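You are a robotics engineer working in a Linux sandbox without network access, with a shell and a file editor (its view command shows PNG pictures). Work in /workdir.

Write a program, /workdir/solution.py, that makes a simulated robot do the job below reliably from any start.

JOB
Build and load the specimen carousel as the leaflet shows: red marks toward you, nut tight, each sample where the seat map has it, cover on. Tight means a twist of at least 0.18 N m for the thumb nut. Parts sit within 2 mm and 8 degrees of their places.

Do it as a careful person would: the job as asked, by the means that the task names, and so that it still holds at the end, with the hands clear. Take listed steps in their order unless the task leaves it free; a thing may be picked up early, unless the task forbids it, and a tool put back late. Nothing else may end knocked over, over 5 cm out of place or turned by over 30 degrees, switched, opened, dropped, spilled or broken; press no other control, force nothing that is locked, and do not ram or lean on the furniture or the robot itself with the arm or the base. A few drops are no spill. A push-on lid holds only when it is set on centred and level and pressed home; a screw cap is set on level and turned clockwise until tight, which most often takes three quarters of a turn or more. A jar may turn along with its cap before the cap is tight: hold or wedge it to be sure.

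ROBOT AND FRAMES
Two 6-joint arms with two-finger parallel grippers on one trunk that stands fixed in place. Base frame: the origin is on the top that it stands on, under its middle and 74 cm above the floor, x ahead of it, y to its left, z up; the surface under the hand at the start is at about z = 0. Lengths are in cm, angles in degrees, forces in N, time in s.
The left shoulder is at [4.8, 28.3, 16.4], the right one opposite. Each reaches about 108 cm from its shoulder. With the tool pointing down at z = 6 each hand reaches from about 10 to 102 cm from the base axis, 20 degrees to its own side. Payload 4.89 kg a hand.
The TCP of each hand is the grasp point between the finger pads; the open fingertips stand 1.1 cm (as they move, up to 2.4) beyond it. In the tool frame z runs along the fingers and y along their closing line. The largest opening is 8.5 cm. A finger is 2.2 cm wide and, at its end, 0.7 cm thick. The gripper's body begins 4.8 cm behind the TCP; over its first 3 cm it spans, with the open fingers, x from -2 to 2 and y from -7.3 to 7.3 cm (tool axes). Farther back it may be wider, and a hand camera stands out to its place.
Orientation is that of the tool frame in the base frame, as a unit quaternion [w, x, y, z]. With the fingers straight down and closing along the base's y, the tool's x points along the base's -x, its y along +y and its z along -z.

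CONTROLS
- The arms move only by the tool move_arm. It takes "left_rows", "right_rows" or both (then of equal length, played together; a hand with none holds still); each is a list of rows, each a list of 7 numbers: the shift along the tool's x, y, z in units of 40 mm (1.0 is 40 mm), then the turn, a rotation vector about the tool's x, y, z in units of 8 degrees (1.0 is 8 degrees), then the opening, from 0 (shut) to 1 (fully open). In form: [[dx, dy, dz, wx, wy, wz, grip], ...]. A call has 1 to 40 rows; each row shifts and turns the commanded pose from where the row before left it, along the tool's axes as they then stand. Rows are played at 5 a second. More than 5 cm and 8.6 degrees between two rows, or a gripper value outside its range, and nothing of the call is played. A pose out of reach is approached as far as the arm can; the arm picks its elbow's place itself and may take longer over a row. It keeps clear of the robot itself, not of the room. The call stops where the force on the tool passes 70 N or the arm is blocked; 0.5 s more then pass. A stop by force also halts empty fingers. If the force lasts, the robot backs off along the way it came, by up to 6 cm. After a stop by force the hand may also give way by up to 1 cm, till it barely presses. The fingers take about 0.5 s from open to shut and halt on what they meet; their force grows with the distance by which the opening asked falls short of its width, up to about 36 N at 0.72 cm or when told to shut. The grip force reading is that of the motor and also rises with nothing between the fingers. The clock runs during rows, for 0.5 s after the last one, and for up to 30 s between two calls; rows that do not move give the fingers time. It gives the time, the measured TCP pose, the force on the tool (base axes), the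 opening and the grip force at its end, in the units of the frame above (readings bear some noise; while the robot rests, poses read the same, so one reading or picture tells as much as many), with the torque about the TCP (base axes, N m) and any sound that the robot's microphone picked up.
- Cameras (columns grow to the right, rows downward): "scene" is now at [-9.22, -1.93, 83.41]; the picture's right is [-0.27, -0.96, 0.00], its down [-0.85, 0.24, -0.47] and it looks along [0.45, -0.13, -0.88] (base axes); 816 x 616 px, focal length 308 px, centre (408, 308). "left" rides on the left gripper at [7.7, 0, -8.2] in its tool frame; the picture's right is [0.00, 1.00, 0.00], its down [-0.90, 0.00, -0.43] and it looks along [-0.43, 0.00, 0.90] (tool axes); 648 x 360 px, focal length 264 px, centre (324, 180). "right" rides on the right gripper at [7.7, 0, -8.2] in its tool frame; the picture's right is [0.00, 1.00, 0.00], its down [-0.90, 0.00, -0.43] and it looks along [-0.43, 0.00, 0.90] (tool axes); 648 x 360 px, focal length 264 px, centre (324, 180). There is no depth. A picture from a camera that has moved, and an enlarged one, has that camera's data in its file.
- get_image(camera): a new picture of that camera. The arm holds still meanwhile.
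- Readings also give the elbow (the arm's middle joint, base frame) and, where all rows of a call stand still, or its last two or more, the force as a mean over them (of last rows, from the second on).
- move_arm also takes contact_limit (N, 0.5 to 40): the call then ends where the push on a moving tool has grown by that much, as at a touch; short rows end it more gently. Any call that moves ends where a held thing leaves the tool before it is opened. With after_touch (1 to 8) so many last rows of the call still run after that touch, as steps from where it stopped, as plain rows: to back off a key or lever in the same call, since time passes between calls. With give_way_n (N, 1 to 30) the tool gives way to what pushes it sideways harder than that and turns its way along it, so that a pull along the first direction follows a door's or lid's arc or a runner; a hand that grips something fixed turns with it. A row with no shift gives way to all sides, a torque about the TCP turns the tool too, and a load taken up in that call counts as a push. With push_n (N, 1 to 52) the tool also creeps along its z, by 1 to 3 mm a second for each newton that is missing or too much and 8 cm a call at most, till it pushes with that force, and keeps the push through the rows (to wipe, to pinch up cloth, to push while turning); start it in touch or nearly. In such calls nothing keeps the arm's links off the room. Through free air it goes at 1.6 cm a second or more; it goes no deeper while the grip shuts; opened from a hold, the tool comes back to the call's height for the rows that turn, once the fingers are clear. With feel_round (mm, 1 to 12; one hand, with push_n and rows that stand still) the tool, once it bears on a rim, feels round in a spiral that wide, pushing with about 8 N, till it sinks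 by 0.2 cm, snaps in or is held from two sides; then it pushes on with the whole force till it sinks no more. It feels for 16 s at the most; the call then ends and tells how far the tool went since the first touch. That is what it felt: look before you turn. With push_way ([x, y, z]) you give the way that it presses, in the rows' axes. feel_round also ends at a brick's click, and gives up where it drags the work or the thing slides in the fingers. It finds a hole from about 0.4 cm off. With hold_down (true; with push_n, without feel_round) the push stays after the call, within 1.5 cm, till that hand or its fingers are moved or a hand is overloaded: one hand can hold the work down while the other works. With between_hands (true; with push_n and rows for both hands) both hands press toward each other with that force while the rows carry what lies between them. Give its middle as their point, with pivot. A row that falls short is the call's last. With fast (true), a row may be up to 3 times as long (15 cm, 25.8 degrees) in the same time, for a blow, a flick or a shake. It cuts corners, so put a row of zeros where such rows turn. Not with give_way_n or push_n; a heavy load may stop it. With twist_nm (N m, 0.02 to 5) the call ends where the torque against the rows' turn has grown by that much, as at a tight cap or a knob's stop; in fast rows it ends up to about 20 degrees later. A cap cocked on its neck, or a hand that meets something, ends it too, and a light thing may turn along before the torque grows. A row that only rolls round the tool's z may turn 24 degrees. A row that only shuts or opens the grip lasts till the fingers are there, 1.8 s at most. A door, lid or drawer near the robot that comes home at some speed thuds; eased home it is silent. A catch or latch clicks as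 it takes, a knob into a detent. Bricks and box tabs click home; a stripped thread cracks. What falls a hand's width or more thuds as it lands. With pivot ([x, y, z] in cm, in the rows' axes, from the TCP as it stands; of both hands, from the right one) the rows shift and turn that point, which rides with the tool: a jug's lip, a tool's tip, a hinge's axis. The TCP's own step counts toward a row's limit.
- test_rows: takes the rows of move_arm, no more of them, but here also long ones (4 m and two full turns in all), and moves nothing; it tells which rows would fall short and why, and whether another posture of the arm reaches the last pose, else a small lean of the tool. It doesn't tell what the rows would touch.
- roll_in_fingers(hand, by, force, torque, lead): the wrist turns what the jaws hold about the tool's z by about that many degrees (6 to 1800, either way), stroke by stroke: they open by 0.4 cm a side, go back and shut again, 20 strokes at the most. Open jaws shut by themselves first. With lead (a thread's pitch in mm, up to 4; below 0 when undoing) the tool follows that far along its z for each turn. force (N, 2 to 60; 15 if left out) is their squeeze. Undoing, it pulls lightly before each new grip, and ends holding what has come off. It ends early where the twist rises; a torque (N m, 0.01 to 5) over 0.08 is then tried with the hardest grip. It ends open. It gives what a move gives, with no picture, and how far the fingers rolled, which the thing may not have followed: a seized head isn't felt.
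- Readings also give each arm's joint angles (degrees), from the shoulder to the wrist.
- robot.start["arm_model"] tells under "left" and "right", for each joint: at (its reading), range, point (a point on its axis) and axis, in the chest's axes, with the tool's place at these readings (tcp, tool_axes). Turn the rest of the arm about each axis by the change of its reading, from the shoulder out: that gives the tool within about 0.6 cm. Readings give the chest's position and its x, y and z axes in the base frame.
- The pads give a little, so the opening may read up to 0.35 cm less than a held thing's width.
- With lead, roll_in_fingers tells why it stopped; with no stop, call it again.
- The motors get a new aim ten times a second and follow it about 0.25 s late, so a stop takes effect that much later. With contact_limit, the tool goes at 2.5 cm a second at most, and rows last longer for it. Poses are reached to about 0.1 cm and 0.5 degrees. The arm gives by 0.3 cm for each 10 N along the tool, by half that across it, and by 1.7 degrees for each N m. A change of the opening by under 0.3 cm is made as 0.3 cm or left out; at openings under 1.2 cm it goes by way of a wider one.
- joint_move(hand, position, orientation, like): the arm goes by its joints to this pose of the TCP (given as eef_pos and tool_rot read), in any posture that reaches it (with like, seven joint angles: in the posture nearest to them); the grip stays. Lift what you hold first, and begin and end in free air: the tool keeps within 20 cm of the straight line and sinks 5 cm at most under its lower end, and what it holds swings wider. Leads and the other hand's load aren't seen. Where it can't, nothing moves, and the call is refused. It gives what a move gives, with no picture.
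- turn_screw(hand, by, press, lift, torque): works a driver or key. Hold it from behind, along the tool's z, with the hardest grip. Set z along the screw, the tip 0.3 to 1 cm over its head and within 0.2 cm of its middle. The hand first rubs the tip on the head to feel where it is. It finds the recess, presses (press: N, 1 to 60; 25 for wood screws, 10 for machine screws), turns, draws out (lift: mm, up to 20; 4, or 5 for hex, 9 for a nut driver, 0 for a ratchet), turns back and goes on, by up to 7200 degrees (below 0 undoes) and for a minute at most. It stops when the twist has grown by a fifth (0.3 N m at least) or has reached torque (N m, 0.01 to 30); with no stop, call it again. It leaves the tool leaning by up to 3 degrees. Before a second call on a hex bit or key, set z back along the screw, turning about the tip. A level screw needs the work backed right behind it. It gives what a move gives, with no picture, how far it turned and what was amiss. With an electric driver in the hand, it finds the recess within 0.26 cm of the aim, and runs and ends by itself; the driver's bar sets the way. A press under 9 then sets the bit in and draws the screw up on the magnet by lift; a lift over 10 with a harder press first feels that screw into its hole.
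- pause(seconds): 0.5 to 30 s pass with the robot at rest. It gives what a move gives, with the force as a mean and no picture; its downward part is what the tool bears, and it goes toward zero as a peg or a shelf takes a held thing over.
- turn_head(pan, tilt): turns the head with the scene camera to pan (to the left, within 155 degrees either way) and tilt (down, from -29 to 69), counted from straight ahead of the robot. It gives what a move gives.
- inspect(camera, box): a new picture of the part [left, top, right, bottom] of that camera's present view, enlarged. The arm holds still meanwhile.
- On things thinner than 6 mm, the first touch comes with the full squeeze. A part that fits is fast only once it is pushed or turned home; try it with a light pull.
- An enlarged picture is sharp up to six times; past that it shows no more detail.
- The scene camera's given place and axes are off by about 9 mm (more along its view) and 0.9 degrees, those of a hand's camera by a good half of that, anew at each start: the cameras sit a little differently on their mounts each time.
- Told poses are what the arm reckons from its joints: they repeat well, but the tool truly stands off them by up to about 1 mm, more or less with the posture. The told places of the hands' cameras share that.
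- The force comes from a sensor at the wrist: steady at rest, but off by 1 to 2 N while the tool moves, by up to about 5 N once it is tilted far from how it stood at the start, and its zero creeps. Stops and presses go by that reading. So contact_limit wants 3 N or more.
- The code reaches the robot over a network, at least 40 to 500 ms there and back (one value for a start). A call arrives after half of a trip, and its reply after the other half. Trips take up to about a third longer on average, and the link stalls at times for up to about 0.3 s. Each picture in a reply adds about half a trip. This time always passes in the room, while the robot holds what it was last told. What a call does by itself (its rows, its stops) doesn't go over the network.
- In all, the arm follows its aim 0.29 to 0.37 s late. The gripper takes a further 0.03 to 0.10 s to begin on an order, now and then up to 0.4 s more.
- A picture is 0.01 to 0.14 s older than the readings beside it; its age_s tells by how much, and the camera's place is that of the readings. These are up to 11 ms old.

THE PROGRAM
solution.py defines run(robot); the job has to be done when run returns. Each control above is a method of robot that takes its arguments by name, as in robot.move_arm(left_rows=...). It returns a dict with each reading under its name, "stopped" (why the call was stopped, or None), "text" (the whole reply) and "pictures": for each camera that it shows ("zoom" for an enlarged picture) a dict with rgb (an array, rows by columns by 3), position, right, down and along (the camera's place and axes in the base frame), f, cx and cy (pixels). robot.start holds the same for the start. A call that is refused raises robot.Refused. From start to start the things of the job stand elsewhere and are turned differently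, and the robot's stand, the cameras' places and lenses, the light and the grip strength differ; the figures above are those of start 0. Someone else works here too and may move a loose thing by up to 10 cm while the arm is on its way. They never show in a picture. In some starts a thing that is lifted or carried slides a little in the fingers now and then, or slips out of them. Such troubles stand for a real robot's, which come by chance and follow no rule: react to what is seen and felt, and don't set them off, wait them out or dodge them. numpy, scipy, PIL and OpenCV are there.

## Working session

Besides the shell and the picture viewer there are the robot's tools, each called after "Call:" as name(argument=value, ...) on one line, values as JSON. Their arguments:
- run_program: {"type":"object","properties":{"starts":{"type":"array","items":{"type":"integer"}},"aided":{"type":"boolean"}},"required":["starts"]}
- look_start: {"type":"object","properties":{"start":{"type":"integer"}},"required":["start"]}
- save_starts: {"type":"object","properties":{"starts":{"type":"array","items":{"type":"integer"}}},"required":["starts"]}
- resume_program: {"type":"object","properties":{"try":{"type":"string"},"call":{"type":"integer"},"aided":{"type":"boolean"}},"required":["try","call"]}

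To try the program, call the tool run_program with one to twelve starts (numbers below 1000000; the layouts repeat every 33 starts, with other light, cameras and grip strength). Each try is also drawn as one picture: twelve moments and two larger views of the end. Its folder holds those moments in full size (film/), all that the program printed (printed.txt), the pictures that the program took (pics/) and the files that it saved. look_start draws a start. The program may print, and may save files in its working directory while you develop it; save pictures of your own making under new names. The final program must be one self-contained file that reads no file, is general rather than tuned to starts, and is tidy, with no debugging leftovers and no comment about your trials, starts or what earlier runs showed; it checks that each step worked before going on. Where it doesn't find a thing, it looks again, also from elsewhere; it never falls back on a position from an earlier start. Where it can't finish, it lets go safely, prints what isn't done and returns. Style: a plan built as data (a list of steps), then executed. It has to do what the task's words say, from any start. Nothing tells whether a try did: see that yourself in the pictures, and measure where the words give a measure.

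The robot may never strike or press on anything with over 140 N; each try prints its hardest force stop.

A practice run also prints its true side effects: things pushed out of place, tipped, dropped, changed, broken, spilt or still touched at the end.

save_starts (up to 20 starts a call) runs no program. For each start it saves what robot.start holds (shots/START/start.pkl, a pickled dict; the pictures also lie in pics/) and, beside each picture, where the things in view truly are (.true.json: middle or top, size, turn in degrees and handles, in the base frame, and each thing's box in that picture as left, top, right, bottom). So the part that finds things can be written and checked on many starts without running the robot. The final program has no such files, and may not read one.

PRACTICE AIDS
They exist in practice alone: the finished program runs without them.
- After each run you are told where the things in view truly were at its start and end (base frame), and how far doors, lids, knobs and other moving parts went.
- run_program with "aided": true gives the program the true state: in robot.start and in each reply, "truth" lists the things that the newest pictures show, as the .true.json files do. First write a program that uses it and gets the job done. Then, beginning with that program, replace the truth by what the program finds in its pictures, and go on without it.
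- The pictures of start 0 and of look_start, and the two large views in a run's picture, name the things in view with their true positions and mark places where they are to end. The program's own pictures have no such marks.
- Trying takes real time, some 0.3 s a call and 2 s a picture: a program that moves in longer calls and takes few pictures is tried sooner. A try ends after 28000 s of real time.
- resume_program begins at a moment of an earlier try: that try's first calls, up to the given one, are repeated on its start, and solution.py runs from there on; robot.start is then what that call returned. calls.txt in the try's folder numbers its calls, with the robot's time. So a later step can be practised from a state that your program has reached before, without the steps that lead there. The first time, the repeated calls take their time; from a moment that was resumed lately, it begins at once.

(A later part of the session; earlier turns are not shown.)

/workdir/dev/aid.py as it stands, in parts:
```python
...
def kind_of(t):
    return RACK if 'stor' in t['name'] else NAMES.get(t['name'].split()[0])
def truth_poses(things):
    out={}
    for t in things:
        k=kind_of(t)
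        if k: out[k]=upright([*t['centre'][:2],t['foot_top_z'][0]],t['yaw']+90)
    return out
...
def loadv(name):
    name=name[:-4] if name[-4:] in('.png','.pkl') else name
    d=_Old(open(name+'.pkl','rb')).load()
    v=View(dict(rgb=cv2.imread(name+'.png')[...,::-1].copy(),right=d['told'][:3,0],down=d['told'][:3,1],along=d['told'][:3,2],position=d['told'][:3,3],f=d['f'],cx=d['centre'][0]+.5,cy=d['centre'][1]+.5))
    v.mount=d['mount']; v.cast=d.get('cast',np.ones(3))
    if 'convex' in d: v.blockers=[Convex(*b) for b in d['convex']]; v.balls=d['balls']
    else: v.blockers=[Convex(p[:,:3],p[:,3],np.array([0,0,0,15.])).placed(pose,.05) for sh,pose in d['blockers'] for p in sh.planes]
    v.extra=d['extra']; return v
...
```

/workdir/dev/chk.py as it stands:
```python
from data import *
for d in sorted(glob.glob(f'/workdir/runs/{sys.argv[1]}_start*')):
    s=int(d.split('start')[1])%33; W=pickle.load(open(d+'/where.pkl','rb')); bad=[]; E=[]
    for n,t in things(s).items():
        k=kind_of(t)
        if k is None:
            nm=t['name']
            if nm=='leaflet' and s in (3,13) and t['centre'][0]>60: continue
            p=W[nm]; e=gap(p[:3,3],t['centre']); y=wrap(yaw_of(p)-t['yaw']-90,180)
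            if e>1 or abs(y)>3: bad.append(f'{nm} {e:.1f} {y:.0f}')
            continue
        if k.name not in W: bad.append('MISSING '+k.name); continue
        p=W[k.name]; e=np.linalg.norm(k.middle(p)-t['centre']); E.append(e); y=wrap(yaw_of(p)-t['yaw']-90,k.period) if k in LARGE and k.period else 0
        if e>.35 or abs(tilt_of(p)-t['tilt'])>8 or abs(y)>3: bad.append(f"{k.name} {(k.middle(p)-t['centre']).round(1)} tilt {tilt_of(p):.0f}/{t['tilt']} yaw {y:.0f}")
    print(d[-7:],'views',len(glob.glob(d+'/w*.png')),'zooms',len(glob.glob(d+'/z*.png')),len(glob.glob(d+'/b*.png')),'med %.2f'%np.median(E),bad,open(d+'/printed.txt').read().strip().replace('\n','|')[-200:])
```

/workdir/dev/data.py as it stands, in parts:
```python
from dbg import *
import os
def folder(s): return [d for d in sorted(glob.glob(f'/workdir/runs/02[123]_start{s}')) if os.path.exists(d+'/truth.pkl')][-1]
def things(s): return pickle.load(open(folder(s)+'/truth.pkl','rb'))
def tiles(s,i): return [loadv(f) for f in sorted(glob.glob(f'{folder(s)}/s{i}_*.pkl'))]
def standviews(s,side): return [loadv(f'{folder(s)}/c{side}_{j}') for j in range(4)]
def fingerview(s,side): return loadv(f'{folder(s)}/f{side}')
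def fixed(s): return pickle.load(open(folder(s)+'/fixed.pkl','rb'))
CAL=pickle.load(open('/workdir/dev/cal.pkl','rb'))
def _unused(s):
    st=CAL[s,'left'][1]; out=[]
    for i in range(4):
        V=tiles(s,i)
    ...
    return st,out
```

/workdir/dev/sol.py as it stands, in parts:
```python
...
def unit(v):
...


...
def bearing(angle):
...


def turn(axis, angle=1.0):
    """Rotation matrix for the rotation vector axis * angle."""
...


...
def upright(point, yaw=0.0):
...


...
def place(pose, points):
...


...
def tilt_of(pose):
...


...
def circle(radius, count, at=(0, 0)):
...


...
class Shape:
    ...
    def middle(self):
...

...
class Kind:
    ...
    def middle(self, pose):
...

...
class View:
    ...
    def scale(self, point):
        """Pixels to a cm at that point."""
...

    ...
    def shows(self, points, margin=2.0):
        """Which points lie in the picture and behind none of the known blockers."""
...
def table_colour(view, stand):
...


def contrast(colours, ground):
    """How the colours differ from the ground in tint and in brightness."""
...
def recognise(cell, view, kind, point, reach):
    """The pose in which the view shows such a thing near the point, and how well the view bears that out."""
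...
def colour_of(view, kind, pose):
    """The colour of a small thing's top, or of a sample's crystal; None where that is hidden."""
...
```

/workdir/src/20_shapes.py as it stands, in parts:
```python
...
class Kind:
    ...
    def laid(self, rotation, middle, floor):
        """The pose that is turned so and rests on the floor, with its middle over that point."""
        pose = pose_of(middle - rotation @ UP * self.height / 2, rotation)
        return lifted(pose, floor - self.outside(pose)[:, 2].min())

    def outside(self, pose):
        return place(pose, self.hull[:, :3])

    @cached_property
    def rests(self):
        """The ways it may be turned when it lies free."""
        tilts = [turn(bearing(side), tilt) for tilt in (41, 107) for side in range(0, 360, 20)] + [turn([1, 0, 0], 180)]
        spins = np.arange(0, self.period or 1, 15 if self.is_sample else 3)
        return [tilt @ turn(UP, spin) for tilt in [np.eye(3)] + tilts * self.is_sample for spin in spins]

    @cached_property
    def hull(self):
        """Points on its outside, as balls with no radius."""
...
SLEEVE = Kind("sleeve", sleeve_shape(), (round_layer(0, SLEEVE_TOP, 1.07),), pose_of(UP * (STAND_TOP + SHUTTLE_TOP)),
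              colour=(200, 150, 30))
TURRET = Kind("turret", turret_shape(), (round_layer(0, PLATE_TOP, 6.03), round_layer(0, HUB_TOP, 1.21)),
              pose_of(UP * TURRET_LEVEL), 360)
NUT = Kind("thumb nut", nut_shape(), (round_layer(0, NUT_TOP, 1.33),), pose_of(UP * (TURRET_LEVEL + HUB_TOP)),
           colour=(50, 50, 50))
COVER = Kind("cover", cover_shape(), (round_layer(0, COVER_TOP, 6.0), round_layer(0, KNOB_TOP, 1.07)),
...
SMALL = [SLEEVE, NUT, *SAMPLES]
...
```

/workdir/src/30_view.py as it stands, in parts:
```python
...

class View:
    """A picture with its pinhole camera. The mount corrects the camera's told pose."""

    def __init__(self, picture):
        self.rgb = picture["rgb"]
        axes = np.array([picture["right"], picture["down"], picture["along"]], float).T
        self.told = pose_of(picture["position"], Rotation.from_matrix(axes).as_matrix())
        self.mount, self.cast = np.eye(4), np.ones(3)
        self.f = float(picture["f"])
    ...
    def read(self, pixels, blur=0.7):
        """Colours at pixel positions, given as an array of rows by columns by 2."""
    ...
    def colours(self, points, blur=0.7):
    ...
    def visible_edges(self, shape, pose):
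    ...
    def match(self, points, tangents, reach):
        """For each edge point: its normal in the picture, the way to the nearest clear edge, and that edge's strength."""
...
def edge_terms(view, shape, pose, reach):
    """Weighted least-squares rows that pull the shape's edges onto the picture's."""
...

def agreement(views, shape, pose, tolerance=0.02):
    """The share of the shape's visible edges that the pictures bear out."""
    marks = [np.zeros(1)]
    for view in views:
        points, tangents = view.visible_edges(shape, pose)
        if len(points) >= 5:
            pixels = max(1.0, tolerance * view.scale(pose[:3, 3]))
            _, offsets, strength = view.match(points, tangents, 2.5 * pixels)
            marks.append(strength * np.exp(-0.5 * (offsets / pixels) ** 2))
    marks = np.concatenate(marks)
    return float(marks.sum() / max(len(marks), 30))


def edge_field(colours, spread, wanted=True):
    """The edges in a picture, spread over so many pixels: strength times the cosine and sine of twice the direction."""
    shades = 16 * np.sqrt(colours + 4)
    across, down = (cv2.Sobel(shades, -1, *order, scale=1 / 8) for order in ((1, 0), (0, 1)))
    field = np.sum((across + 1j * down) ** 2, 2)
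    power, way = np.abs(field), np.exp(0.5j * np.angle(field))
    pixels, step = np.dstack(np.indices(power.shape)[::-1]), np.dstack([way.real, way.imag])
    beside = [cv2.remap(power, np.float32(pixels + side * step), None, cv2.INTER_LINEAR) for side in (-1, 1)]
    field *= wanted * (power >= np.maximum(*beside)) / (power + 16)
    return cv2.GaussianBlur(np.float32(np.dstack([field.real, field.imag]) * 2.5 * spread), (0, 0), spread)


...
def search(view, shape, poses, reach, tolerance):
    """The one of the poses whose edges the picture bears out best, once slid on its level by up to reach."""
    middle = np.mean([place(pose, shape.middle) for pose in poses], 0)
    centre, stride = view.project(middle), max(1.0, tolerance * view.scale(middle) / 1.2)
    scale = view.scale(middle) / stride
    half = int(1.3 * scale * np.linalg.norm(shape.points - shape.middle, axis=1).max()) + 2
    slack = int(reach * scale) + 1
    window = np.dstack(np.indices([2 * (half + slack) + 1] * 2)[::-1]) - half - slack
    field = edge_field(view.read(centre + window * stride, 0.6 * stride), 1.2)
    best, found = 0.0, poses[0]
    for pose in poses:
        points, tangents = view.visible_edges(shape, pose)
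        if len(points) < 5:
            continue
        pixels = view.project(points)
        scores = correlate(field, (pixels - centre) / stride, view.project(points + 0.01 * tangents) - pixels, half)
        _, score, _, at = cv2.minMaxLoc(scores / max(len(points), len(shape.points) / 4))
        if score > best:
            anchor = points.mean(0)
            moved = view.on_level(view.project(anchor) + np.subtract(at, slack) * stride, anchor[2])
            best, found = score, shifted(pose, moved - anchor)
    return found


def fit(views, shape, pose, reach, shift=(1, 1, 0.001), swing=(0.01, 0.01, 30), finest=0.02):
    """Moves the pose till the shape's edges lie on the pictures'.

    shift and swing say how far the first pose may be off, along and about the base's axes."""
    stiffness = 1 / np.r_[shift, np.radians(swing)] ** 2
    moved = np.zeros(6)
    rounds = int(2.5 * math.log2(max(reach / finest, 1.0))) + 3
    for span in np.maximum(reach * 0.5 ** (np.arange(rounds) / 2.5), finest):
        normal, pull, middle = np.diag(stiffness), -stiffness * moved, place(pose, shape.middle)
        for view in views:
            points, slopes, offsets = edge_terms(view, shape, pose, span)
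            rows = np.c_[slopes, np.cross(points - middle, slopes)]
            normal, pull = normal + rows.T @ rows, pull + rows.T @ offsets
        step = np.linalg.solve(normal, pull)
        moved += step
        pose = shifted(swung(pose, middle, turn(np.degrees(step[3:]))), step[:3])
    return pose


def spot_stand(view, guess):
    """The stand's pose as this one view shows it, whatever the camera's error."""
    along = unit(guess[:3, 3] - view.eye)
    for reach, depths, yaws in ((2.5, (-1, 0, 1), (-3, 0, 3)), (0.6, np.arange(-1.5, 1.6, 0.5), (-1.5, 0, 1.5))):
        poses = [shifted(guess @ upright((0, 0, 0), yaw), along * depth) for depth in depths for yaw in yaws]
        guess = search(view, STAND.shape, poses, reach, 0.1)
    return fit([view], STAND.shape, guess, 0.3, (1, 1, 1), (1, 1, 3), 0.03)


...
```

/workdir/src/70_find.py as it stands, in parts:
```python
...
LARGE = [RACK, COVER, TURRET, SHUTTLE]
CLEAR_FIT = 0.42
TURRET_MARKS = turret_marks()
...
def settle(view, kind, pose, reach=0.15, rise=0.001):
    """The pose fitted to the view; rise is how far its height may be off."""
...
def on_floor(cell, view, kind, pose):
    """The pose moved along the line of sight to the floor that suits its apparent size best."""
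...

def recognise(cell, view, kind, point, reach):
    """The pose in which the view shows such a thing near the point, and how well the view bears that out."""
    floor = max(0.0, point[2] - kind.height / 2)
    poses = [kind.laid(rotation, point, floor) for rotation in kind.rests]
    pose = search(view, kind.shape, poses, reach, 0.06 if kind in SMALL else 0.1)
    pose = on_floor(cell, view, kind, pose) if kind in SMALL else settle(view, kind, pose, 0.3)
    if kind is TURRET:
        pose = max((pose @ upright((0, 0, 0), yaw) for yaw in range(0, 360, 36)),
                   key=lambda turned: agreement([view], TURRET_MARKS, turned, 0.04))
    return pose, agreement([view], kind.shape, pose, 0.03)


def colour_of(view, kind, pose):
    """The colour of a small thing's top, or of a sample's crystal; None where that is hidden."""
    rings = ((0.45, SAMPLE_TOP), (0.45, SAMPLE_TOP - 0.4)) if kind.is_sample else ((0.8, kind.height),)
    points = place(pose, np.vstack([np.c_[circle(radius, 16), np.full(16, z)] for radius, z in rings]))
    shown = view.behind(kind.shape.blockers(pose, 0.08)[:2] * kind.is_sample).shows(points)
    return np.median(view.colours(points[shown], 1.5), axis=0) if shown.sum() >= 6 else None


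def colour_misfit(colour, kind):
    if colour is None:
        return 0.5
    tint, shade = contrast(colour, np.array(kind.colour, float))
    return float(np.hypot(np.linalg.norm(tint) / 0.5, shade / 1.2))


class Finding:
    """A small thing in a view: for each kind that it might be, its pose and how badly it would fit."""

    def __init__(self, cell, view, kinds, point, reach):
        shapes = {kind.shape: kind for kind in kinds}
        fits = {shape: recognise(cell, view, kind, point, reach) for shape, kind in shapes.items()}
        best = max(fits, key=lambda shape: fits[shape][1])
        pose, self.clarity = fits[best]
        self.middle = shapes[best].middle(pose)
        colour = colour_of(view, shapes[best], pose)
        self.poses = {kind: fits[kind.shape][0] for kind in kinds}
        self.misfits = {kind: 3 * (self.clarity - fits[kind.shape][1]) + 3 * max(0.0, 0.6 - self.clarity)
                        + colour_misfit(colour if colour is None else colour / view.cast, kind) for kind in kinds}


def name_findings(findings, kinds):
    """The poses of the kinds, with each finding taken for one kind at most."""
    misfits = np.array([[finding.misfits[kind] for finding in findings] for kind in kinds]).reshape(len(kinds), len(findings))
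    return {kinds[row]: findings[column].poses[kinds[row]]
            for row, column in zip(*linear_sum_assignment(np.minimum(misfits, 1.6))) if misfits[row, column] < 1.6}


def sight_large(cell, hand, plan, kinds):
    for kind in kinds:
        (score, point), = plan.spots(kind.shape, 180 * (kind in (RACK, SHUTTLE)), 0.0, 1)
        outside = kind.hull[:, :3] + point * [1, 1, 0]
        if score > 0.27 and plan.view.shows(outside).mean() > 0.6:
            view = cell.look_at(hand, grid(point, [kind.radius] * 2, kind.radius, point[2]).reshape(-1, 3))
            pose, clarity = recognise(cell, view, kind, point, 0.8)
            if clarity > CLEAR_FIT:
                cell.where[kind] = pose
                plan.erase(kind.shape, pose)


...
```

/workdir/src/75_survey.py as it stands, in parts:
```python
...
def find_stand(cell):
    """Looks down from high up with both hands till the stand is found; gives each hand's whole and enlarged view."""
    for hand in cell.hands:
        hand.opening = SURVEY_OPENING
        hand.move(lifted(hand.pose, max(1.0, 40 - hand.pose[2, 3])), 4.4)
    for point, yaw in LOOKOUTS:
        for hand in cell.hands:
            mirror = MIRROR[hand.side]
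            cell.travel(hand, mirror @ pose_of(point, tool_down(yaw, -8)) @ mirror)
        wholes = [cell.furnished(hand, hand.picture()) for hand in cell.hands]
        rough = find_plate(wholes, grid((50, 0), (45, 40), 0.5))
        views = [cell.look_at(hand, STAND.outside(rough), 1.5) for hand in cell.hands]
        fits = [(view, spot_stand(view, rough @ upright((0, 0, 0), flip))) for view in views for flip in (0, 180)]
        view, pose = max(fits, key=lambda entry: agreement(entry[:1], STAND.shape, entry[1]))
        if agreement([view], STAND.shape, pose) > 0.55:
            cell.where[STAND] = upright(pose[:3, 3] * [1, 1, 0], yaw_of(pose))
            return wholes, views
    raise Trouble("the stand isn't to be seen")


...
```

```bash
cd /workdir && sed -i "s/if nm=='leaflet' and s in (3,13) and t\['centre'\]\[0\]>60: continue/if nm=='leaflet' and gap(t['centre'],CAL[s,'left'][1][:3,3])>45: continue/" dev/chk.py && cat > dev/col.py <<'EOF'
from data import *
from multiprocessing import Pool
cv2.setNumThreads(1)
class C: pass
def job(s):
    st=CAL[s,'left'][1]; T={kind_of(t):t for t in things(s).values()}; P=truth_poses(things(s).values()); out=[]; cast={}
    c=C(); c.where={STAND:st,**{k:P[k] for k in LARGE}}; V=[]
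    for i in range(4):
        W=tiles(s,i); side=W[0].extra[0]
        for v in W: v.mount=CAL[s,side][0]
        if i<2: cast[side]=np.exp(contrast(np.median([table_colour(v,st) for v in W[:4]],0),TABLE_COLOUR)[0])
        else: V+=W
    V+=[loadv(f) for f in glob.glob(folder(s)+'/near_*.png')]
    for v in V:
        v.mount=CAL[s,v.extra[0]][0]; v.cast=cast[v.extra[0]]
        for k in SMALL:
            p=np.array(T[k]['centre'])
            if not v.shows(p+np.c_[circle(1.6,8),np.zeros(8)]).all() or v.scale(p)<15 or unit(v.eye-p)[2]<.65: continue
            pose,cl=recognise(c,v,k,p,1.0); col=colour_of(v,k,pose)
            out.append((s,k.name,T[k]['tilt'],float(v.scale(p)),cl,None if col is None else col/v.cast,np.linalg.norm(k.middle(pose)-p),tilt_of(pose),cast[v.extra[0]]))
        v.blurs={}
    return out
if __name__=='__main__':
    R=sum(Pool(2).map(job,range(33)),[]); pickle.dump(R,open('/tmp/col.pkl','wb'))
    print('cast',np.mean([r[8] for r in R],0),np.std([r[8] for r in R],0))
    for k in SMALL:
        X=[r for r in R if r[1]==k.name and r[5] is not None]; cols=np.array([r[5] for r in X]); m=np.exp(np.log(cols+8).mean(0))-8; t,sh=contrast(cols,m)
        print(k.name[:8].ljust(8),len(X),m.round(),'tint rms %.2f max %.2f shade %.2f %.2f..%.2f'%(np.sqrt((t**2).sum(1).mean()),np.linalg.norm(t,axis=1).max(),sh.std(),sh.min(),sh.max()),'clar %.2f min %.2f'%(np.mean([r[4] for r in X]),min(r[4] for r in X)),'err max %.2f'%max(r[6] for r in X))
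    print([(r[0],r[1][:5],r[2],round(r[7]),round(r[3]),round(r[4],2),round(r[6],1)) for r in R if abs(r[2]-r[7])>8 or r[6]>.5])
EOF
export OMP_NUM_THREADS=1 OPENBLAS_NUM_THREADS=1; time python3 dev/col.py | sed 's/np.float64//g'
```

```text
cast [0.999 0.994 1.008] [0.036 0.012 0.041]
sleeve   31 [198. 162.  49.] tint rms 0.29 max 0.73 shade 0.32 -0.70..0.58 clar 0.86 min 0.76 err max 0.50
thumb nu 28 [68. 66. 63.] tint rms 0.03 max 0.06 shade 0.29 -0.73..0.52 clar 0.83 min 0.71 err max 0.24
beam cur 25 [163. 161. 154.] tint rms 0.03 max 0.07 shade 0.27 -0.52..0.42 clar 0.83 min 0.65 err max 0.55
garnet   34 [183.  57.  52.] tint rms 0.22 max 0.56 shade 0.31 -0.80..0.51 clar 0.85 min 0.76 err max 0.29
alumina  31 [223. 221. 211.] tint rms 0.04 max 0.07 shade 0.10 -0.22..0.15 clar 0.85 min 0.65 err max 0.26
malachit 27 [ 61. 145.  71.] tint rms 0.20 max 0.36 shade 0.29 -0.46..0.58 clar 0.85 min 0.77 err max 0.39
sulphur  34 [212. 197.  45.] tint rms 0.36 max 1.04 shade 0.23 -0.49..0.41 clar 0.86 min 0.74 err max 0.60
graphite 33 [53. 50. 47.] tint rms 0.04 max 0.10 shade 0.43 -0.93..0.70 clar 0.83 min 0.39 err max 0.73
rhodonit 28 [219. 144. 172.] tint rms 0.08 max 0.21 shade 0.14 -0.27..0.29 clar 0.81 min 0.40 err max 0.57
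azurite  32 [ 60.  95. 189.] tint rms 0.24 max 0.44 shade 0.25 -0.49..0.51 clar 0.87 min 0.78 err max 0.56
carnelia 30 [220. 115.  40.] tint rms 0.38 max 0.82 shade 0.28 -0.55..0.54 clar 0.84 min 0.46 err max 0.77
fluorite 26 [113.  61. 157.] tint rms 0.14 max 0.32 shade 0.19 -0.33..0.33 clar 0.84 min 0.65 err max 0.29
[(4, 'azuri', 0, 180, 20, 0.78, (0.1)), (10, 'sleev', 0, 0, 18, 0.89, (0.5)), (10, 'beam ', 0, 0, 20, 0.87, (0.5)), (10, 'sulph', 0, 0, 18, 0.88, (0.6)), (10, 'azuri', 0, 0, 19, 0.89, (0.6)), (10, 'carne', 0, 180, 23, 0.77, (0.3)), (14, 'malac', 0, 180, 23, 0.78, (0.2)), (16, 'fluor', 0, 180, 23, 0.74, (0.1)), (18, 'carne', 112, 44, 74, 0.46, (0.8)), (29, 'graph', 102, 0, 67, 0.39, (0.7)), (31, 'rhodo', 112, 44, 22, 0.65, (0.6)), (31, 'rhodo', 112, 180, 71, 0.45, (0.3))]
real	1m6.932s
user	1m55.007s
sys	0m1.366s
```

```bash
cd /workdir && python3 - <<'EOF'
f='/workdir/src/30_view.py'; s=open(f).read()
a=s.index('def agreement('); b=s.index('def edge_field(')
s=s[:a]+'''def edge_marks(view, shape, pose, tolerance):
    """For each visible edge point, how well the picture bears it out: from 0 to 1."""
    points, tangents = view.visible_edges(shape, pose)
    if len(points) < 5:
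        return np.zeros(0)
    pixels = max(1.0, tolerance * view.scale(pose[:3, 3]))
    _, offsets, strength = view.match(points, tangents, 2.5 * pixels)
    return strength * np.exp(-0.5 * (offsets / pixels) ** 2)


def agreement(view, shape, pose, tolerance=0.03):
    """The share of the shape's visible edges that the picture bears out."""
    marks = edge_marks(view, shape, pose, tolerance)
    return float(marks.sum() / max(len(marks), 30))


def evidence(view, shape, pose):
    """The length of edge that the pose explains, less a price for all that it claims."""
    return float(np.sum(edge_marks(view, shape, pose, 0.03) - CHANCE) * shape.spacing)


'''+s[b:]
s=s.replace('''class View:''','''CHANCE = 0.4    # how well a wrong edge may seem to be borne out


class View:''')
s=s.replace("best, found = 0.0, poses[0]","best, found = -np.inf, poses[0]")
s=s.replace("cv2.minMaxLoc(scores / max(len(points), len(shape.points) / 4))","cv2.minMaxLoc(scores - CHANCE * len(points))")
s=s.replace("def fit(views, shape","def fit(view, shape").replace('''        normal, pull, middle = np.diag(stiffness), -stiffness * moved, place(pose, shape.middle)
        for view in views:
            points, slopes, offsets = edge_terms(view, shape, pose, span)
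            rows = np.c_[slopes, np.cross(points - middle, slopes)]
            normal, pull = normal + rows.T @ rows, pull + rows.T @ offsets
        step = np.linalg.solve(normal, pull)
''','''        middle = place(pose, shape.middle)
        points, slopes, offsets = edge_terms(view, shape, pose, span)
        rows = np.c_[slopes, np.cross(points - middle, slopes)]
        step = np.linalg.solve(np.diag(stiffness) + rows.T @ rows, rows.T @ offsets - stiffness * moved)
''').replace("lie on the pictures'.","lie on the picture's.").replace("fit([view],","fit(view,")
open(f,'w').write(s)
f='/workdir/src/20_shapes.py'; s=open(f).read()
a=s.index('        """The ways it may be turned'); b=s.index('    @cached_property\n    def hull')
s=s[:a]+'''        """The rotations in which it may lie free: on its foot, and for a sample also on its rim, side or top."""
        ways = [(0, [0])] + [(41, range(0, 360, 20)), (107, range(0, 360, 15)), (180, [0])] * self.is_sample
        spins = np.arange(0, self.period or 1, 15 if self.is_sample else 3)
        return [[turn(bearing(side), tilt) @ turn(UP, spin) for side in sides for spin in spins] for tilt, sides in ways]

'''+s[b:]
for n,c in dict(cup=(163,161,154),garnet=(183,57,52),alumina=(223,221,211),malachite=(61,145,71),sulphur=(212,197,45),graphite=(53,50,47),rhodonite=(219,144,172),azurite=(60,95,189),carnelian=(220,115,40),fluorite=(113,61,157)).items():
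    import re; s=re.sub(r'(%s", \w+, )\(.*?\)'%n,lambda m:m.group(1)+str(c),s)
s=s.replace('(200, 150, 30)','(198, 162, 49)').replace('(50, 50, 50)','(68, 66, 63)')
open(f,'w').write(s)
f='/workdir/src/70_find.py'; s=open(f).read()
s=s.replace("fit([view],","fit(view,").replace("agreement([view],","agreement(view,")
a=s.index('def recognise('); b=s.index('def colour_of(')
s=s[:a]+'''def recognise(cell, view, kind, point, reach):
    """The pose in which the view shows such a thing near the point, if it shows one at all."""
    floor = max(0.0, point[2] - kind.height / 2)
    rough = [search(view, kind.shape, [kind.laid(rotation, point, floor) for rotation in rotations], reach, 0.08)
             for rotations in kind.rests]
    pose = max((settle(view, kind, pose, 0.2, 0.3 if kind in SMALL else 0.001) for pose in rough),
               key=lambda pose: evidence(view, kind.shape, pose))
    if kind is TURRET:
        return max((pose @ upright((0, 0, 0), yaw) for yaw in range(0, 360, 36)),
                   key=lambda turned: agreement(view, TURRET_MARKS, turned, 0.04))
    return on_floor(cell, view, kind, pose) if kind in SMALL else pose


'''+s[b:]
a=s.index('def colour_misfit('); b=s.index('def name_findings(')
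s=s[:a]+'''def colour_misfit(colour, kind):
    """About 1 where the colour is as far from the kind's own as the light can make it."""
    if colour is None:
        return 0.6
    both = np.array([colour, kind.colour], float)
    levels = both.max(1) + 20
    seen, own = both @ np.exp(2j * np.pi * np.arange(3) / 3) / levels
    hue = np.angle(seen / own) * math.sqrt(abs(seen * own))
    return math.hypot(hue / 0.12, (abs(seen) - abs(own)) / 0.25, math.log(levels[0] / levels[1]) / 0.55)


class Finding:
    """A small thing in a view: for each kind that it might be, its pose and how badly it would fit."""

    def __init__(self, cell, view, kinds, point, reach):
        shapes = {kind.shape: kind for kind in kinds}
        poses = {shape: recognise(cell, view, kind, point, reach) for shape, kind in shapes.items()}
        weights = {shape: evidence(view, shape, pose) for shape, pose in poses.items()}
        best = max(weights, key=weights.get)
        self.clarity, self.middle = agreement(view, best, poses[best]), shapes[best].middle(poses[best])
        colour = colour_of(view, shapes[best], poses[best])
        self.poses = {kind: poses[kind.shape] for kind in kinds}
        self.misfits = {kind: 0.5 * (weights[best] - weights[kind.shape]) + 6 * max(0.0, 0.65 - self.clarity)
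                        + colour_misfit(colour, kind) for kind in kinds}


'''+s[b:]
s=s.replace("np.median(view.colours(points[shown], 1.5), axis=0) if","np.median(view.colours(points[shown], 1.5), axis=0) / view.cast if")
s=s.replace('''            pose, clarity = recognise(cell, view, kind, point, 0.8)
            if clarity > CLEAR_FIT:''','''            pose = recognise(cell, view, kind, point, 0.8)
            if agreement(view, kind.shape, pose) > CLEAR_FIT:''')
s=s.replace("np.minimum(misfits, 1.6))) if misfits[row, column] < 1.6}","np.minimum(misfits, WORST_FIT))) if misfits[row, column] < WORST_FIT}").replace("CLEAR_FIT = 0.42","CLEAR_FIT, WORST_FIT = 0.42, 2.2")
open(f,'w').write(s)
f='/workdir/src/75_survey.py'; s=open(f).read()
s=s.replace("agreement([view],","agreement(view,").replace("agreement(entry[:1],","agreement(entry[0],")
open(f,'w').write(s)
f='/workdir/dev/col.py'; s=open(f).read()
a=s.index("            pose,cl="); b=s.index("        v.blurs={}")
s=s[:a]+'''            f=Finding(c,v,SMALL,p,1.0); pose=f.poses[k]
            out.append((s,k.name,T[k]['tilt'],float(v.scale(p)),f.clarity,colour_of(v,k,pose),np.linalg.norm(k.middle(pose)-p),tilt_of(pose),{q.name:m for q,m in f.misfits.items()}))
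'''+s[b:s.index("    print('cast'")]+'''    for k in SMALL:
        X=[r for r in R if r[1]==k.name and r[5] is not None]; own=np.array([r[8][k.name] for r in X]); oth=[min((m-r[8][k.name],n) for n,m in r[8].items() if n!=k.name) for r in X]
        print(k.name[:8].ljust(8),len(X),'own %.2f max %.2f'%(own.mean(),own.max()),'margins',[('%.1f'%m,n[:5]) for m,n in sorted(oth)[:3]],'clar min %.2f'%min(r[4] for r in X))
    print([(r[0],r[1][:5],r[2],round(r[7]),round(r[3]),round(r[4],2),round(r[6],1)) for r in R if abs(r[2]-r[7])>8 or r[6]>.5])
'''
open(f,'w').write(s)
EOF
export OMP_NUM_THREADS=1 OPENBLAS_NUM_THREADS=1; time python3 dev/col.py | sed 's/np.float64//g'
```

```text
sleeve   31 own 0.58 max 1.55 margins [('1.3', 'alumi'), ('1.9', 'sulph'), ('2.2', 'sulph')] clar min 0.77
thumb nu 28 own 0.41 max 1.23 margins [('1.3', 'graph'), ('1.6', 'graph'), ('1.7', 'graph')] clar min 0.71
beam cur 25 own 0.47 max 0.94 margins [('-0.2', 'alumi'), ('-0.1', 'alumi'), ('-0.0', 'alumi')] clar min 0.65
garnet   34 own 0.38 max 0.99 margins [('1.4', 'alumi'), ('2.1', 'alumi'), ('2.4', 'alumi')] clar min 0.77
alumina  31 own 0.28 max 1.02 margins [('0.1', 'beam '), ('0.3', 'beam '), ('0.3', 'beam ')] clar min 0.64
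malachit 28 own 0.49 max 1.15 margins [('1.3', 'alumi'), ('2.1', 'alumi'), ('2.1', 'beam ')] clar min 0.77
sulphur  34 own 0.40 max 0.92 margins [('1.5', 'alumi'), ('2.2', 'alumi'), ('2.2', 'alumi')] clar min 0.74
graphite 33 own 0.57 max 1.30 margins [('-0.5', 'beam '), ('-0.3', 'beam '), ('0.4', 'beam ')] clar min 0.67
rhodonit 29 own 0.44 max 1.85 margins [('0.2', 'alumi'), ('0.4', 'alumi'), ('1.5', 'beam ')] clar min 0.60
azurite  33 own 0.41 max 1.04 margins [('2.5', 'fluor'), ('2.8', 'fluor'), ('3.8', 'fluor')] clar min 0.78
carnelia 31 own 0.49 max 1.49 margins [('0.9', 'garne'), ('0.9', 'beam '), ('1.4', 'rhodo')] clar min 0.66
fluorite 27 own 0.36 max 0.85 margins [('2.2', 'alumi'), ('2.4', 'alumi'), ('3.0', 'alumi')] clar min 0.65
[(10, 'sleev', 0, 0, 18, 0.89, (0.5)), (10, 'beam ', 0, 0, 20, 0.88, (0.5)), (10, 'sulph', 0, 0, 18, 0.88, (0.6)), (10, 'azuri', 0, 0, 19, 0.89, (0.6)), (20, 'fluor', 0, 44, 17, 0.75, (0.5))]
real	6m54.757s
user	12m1.914s
sys	0m1.040s
```

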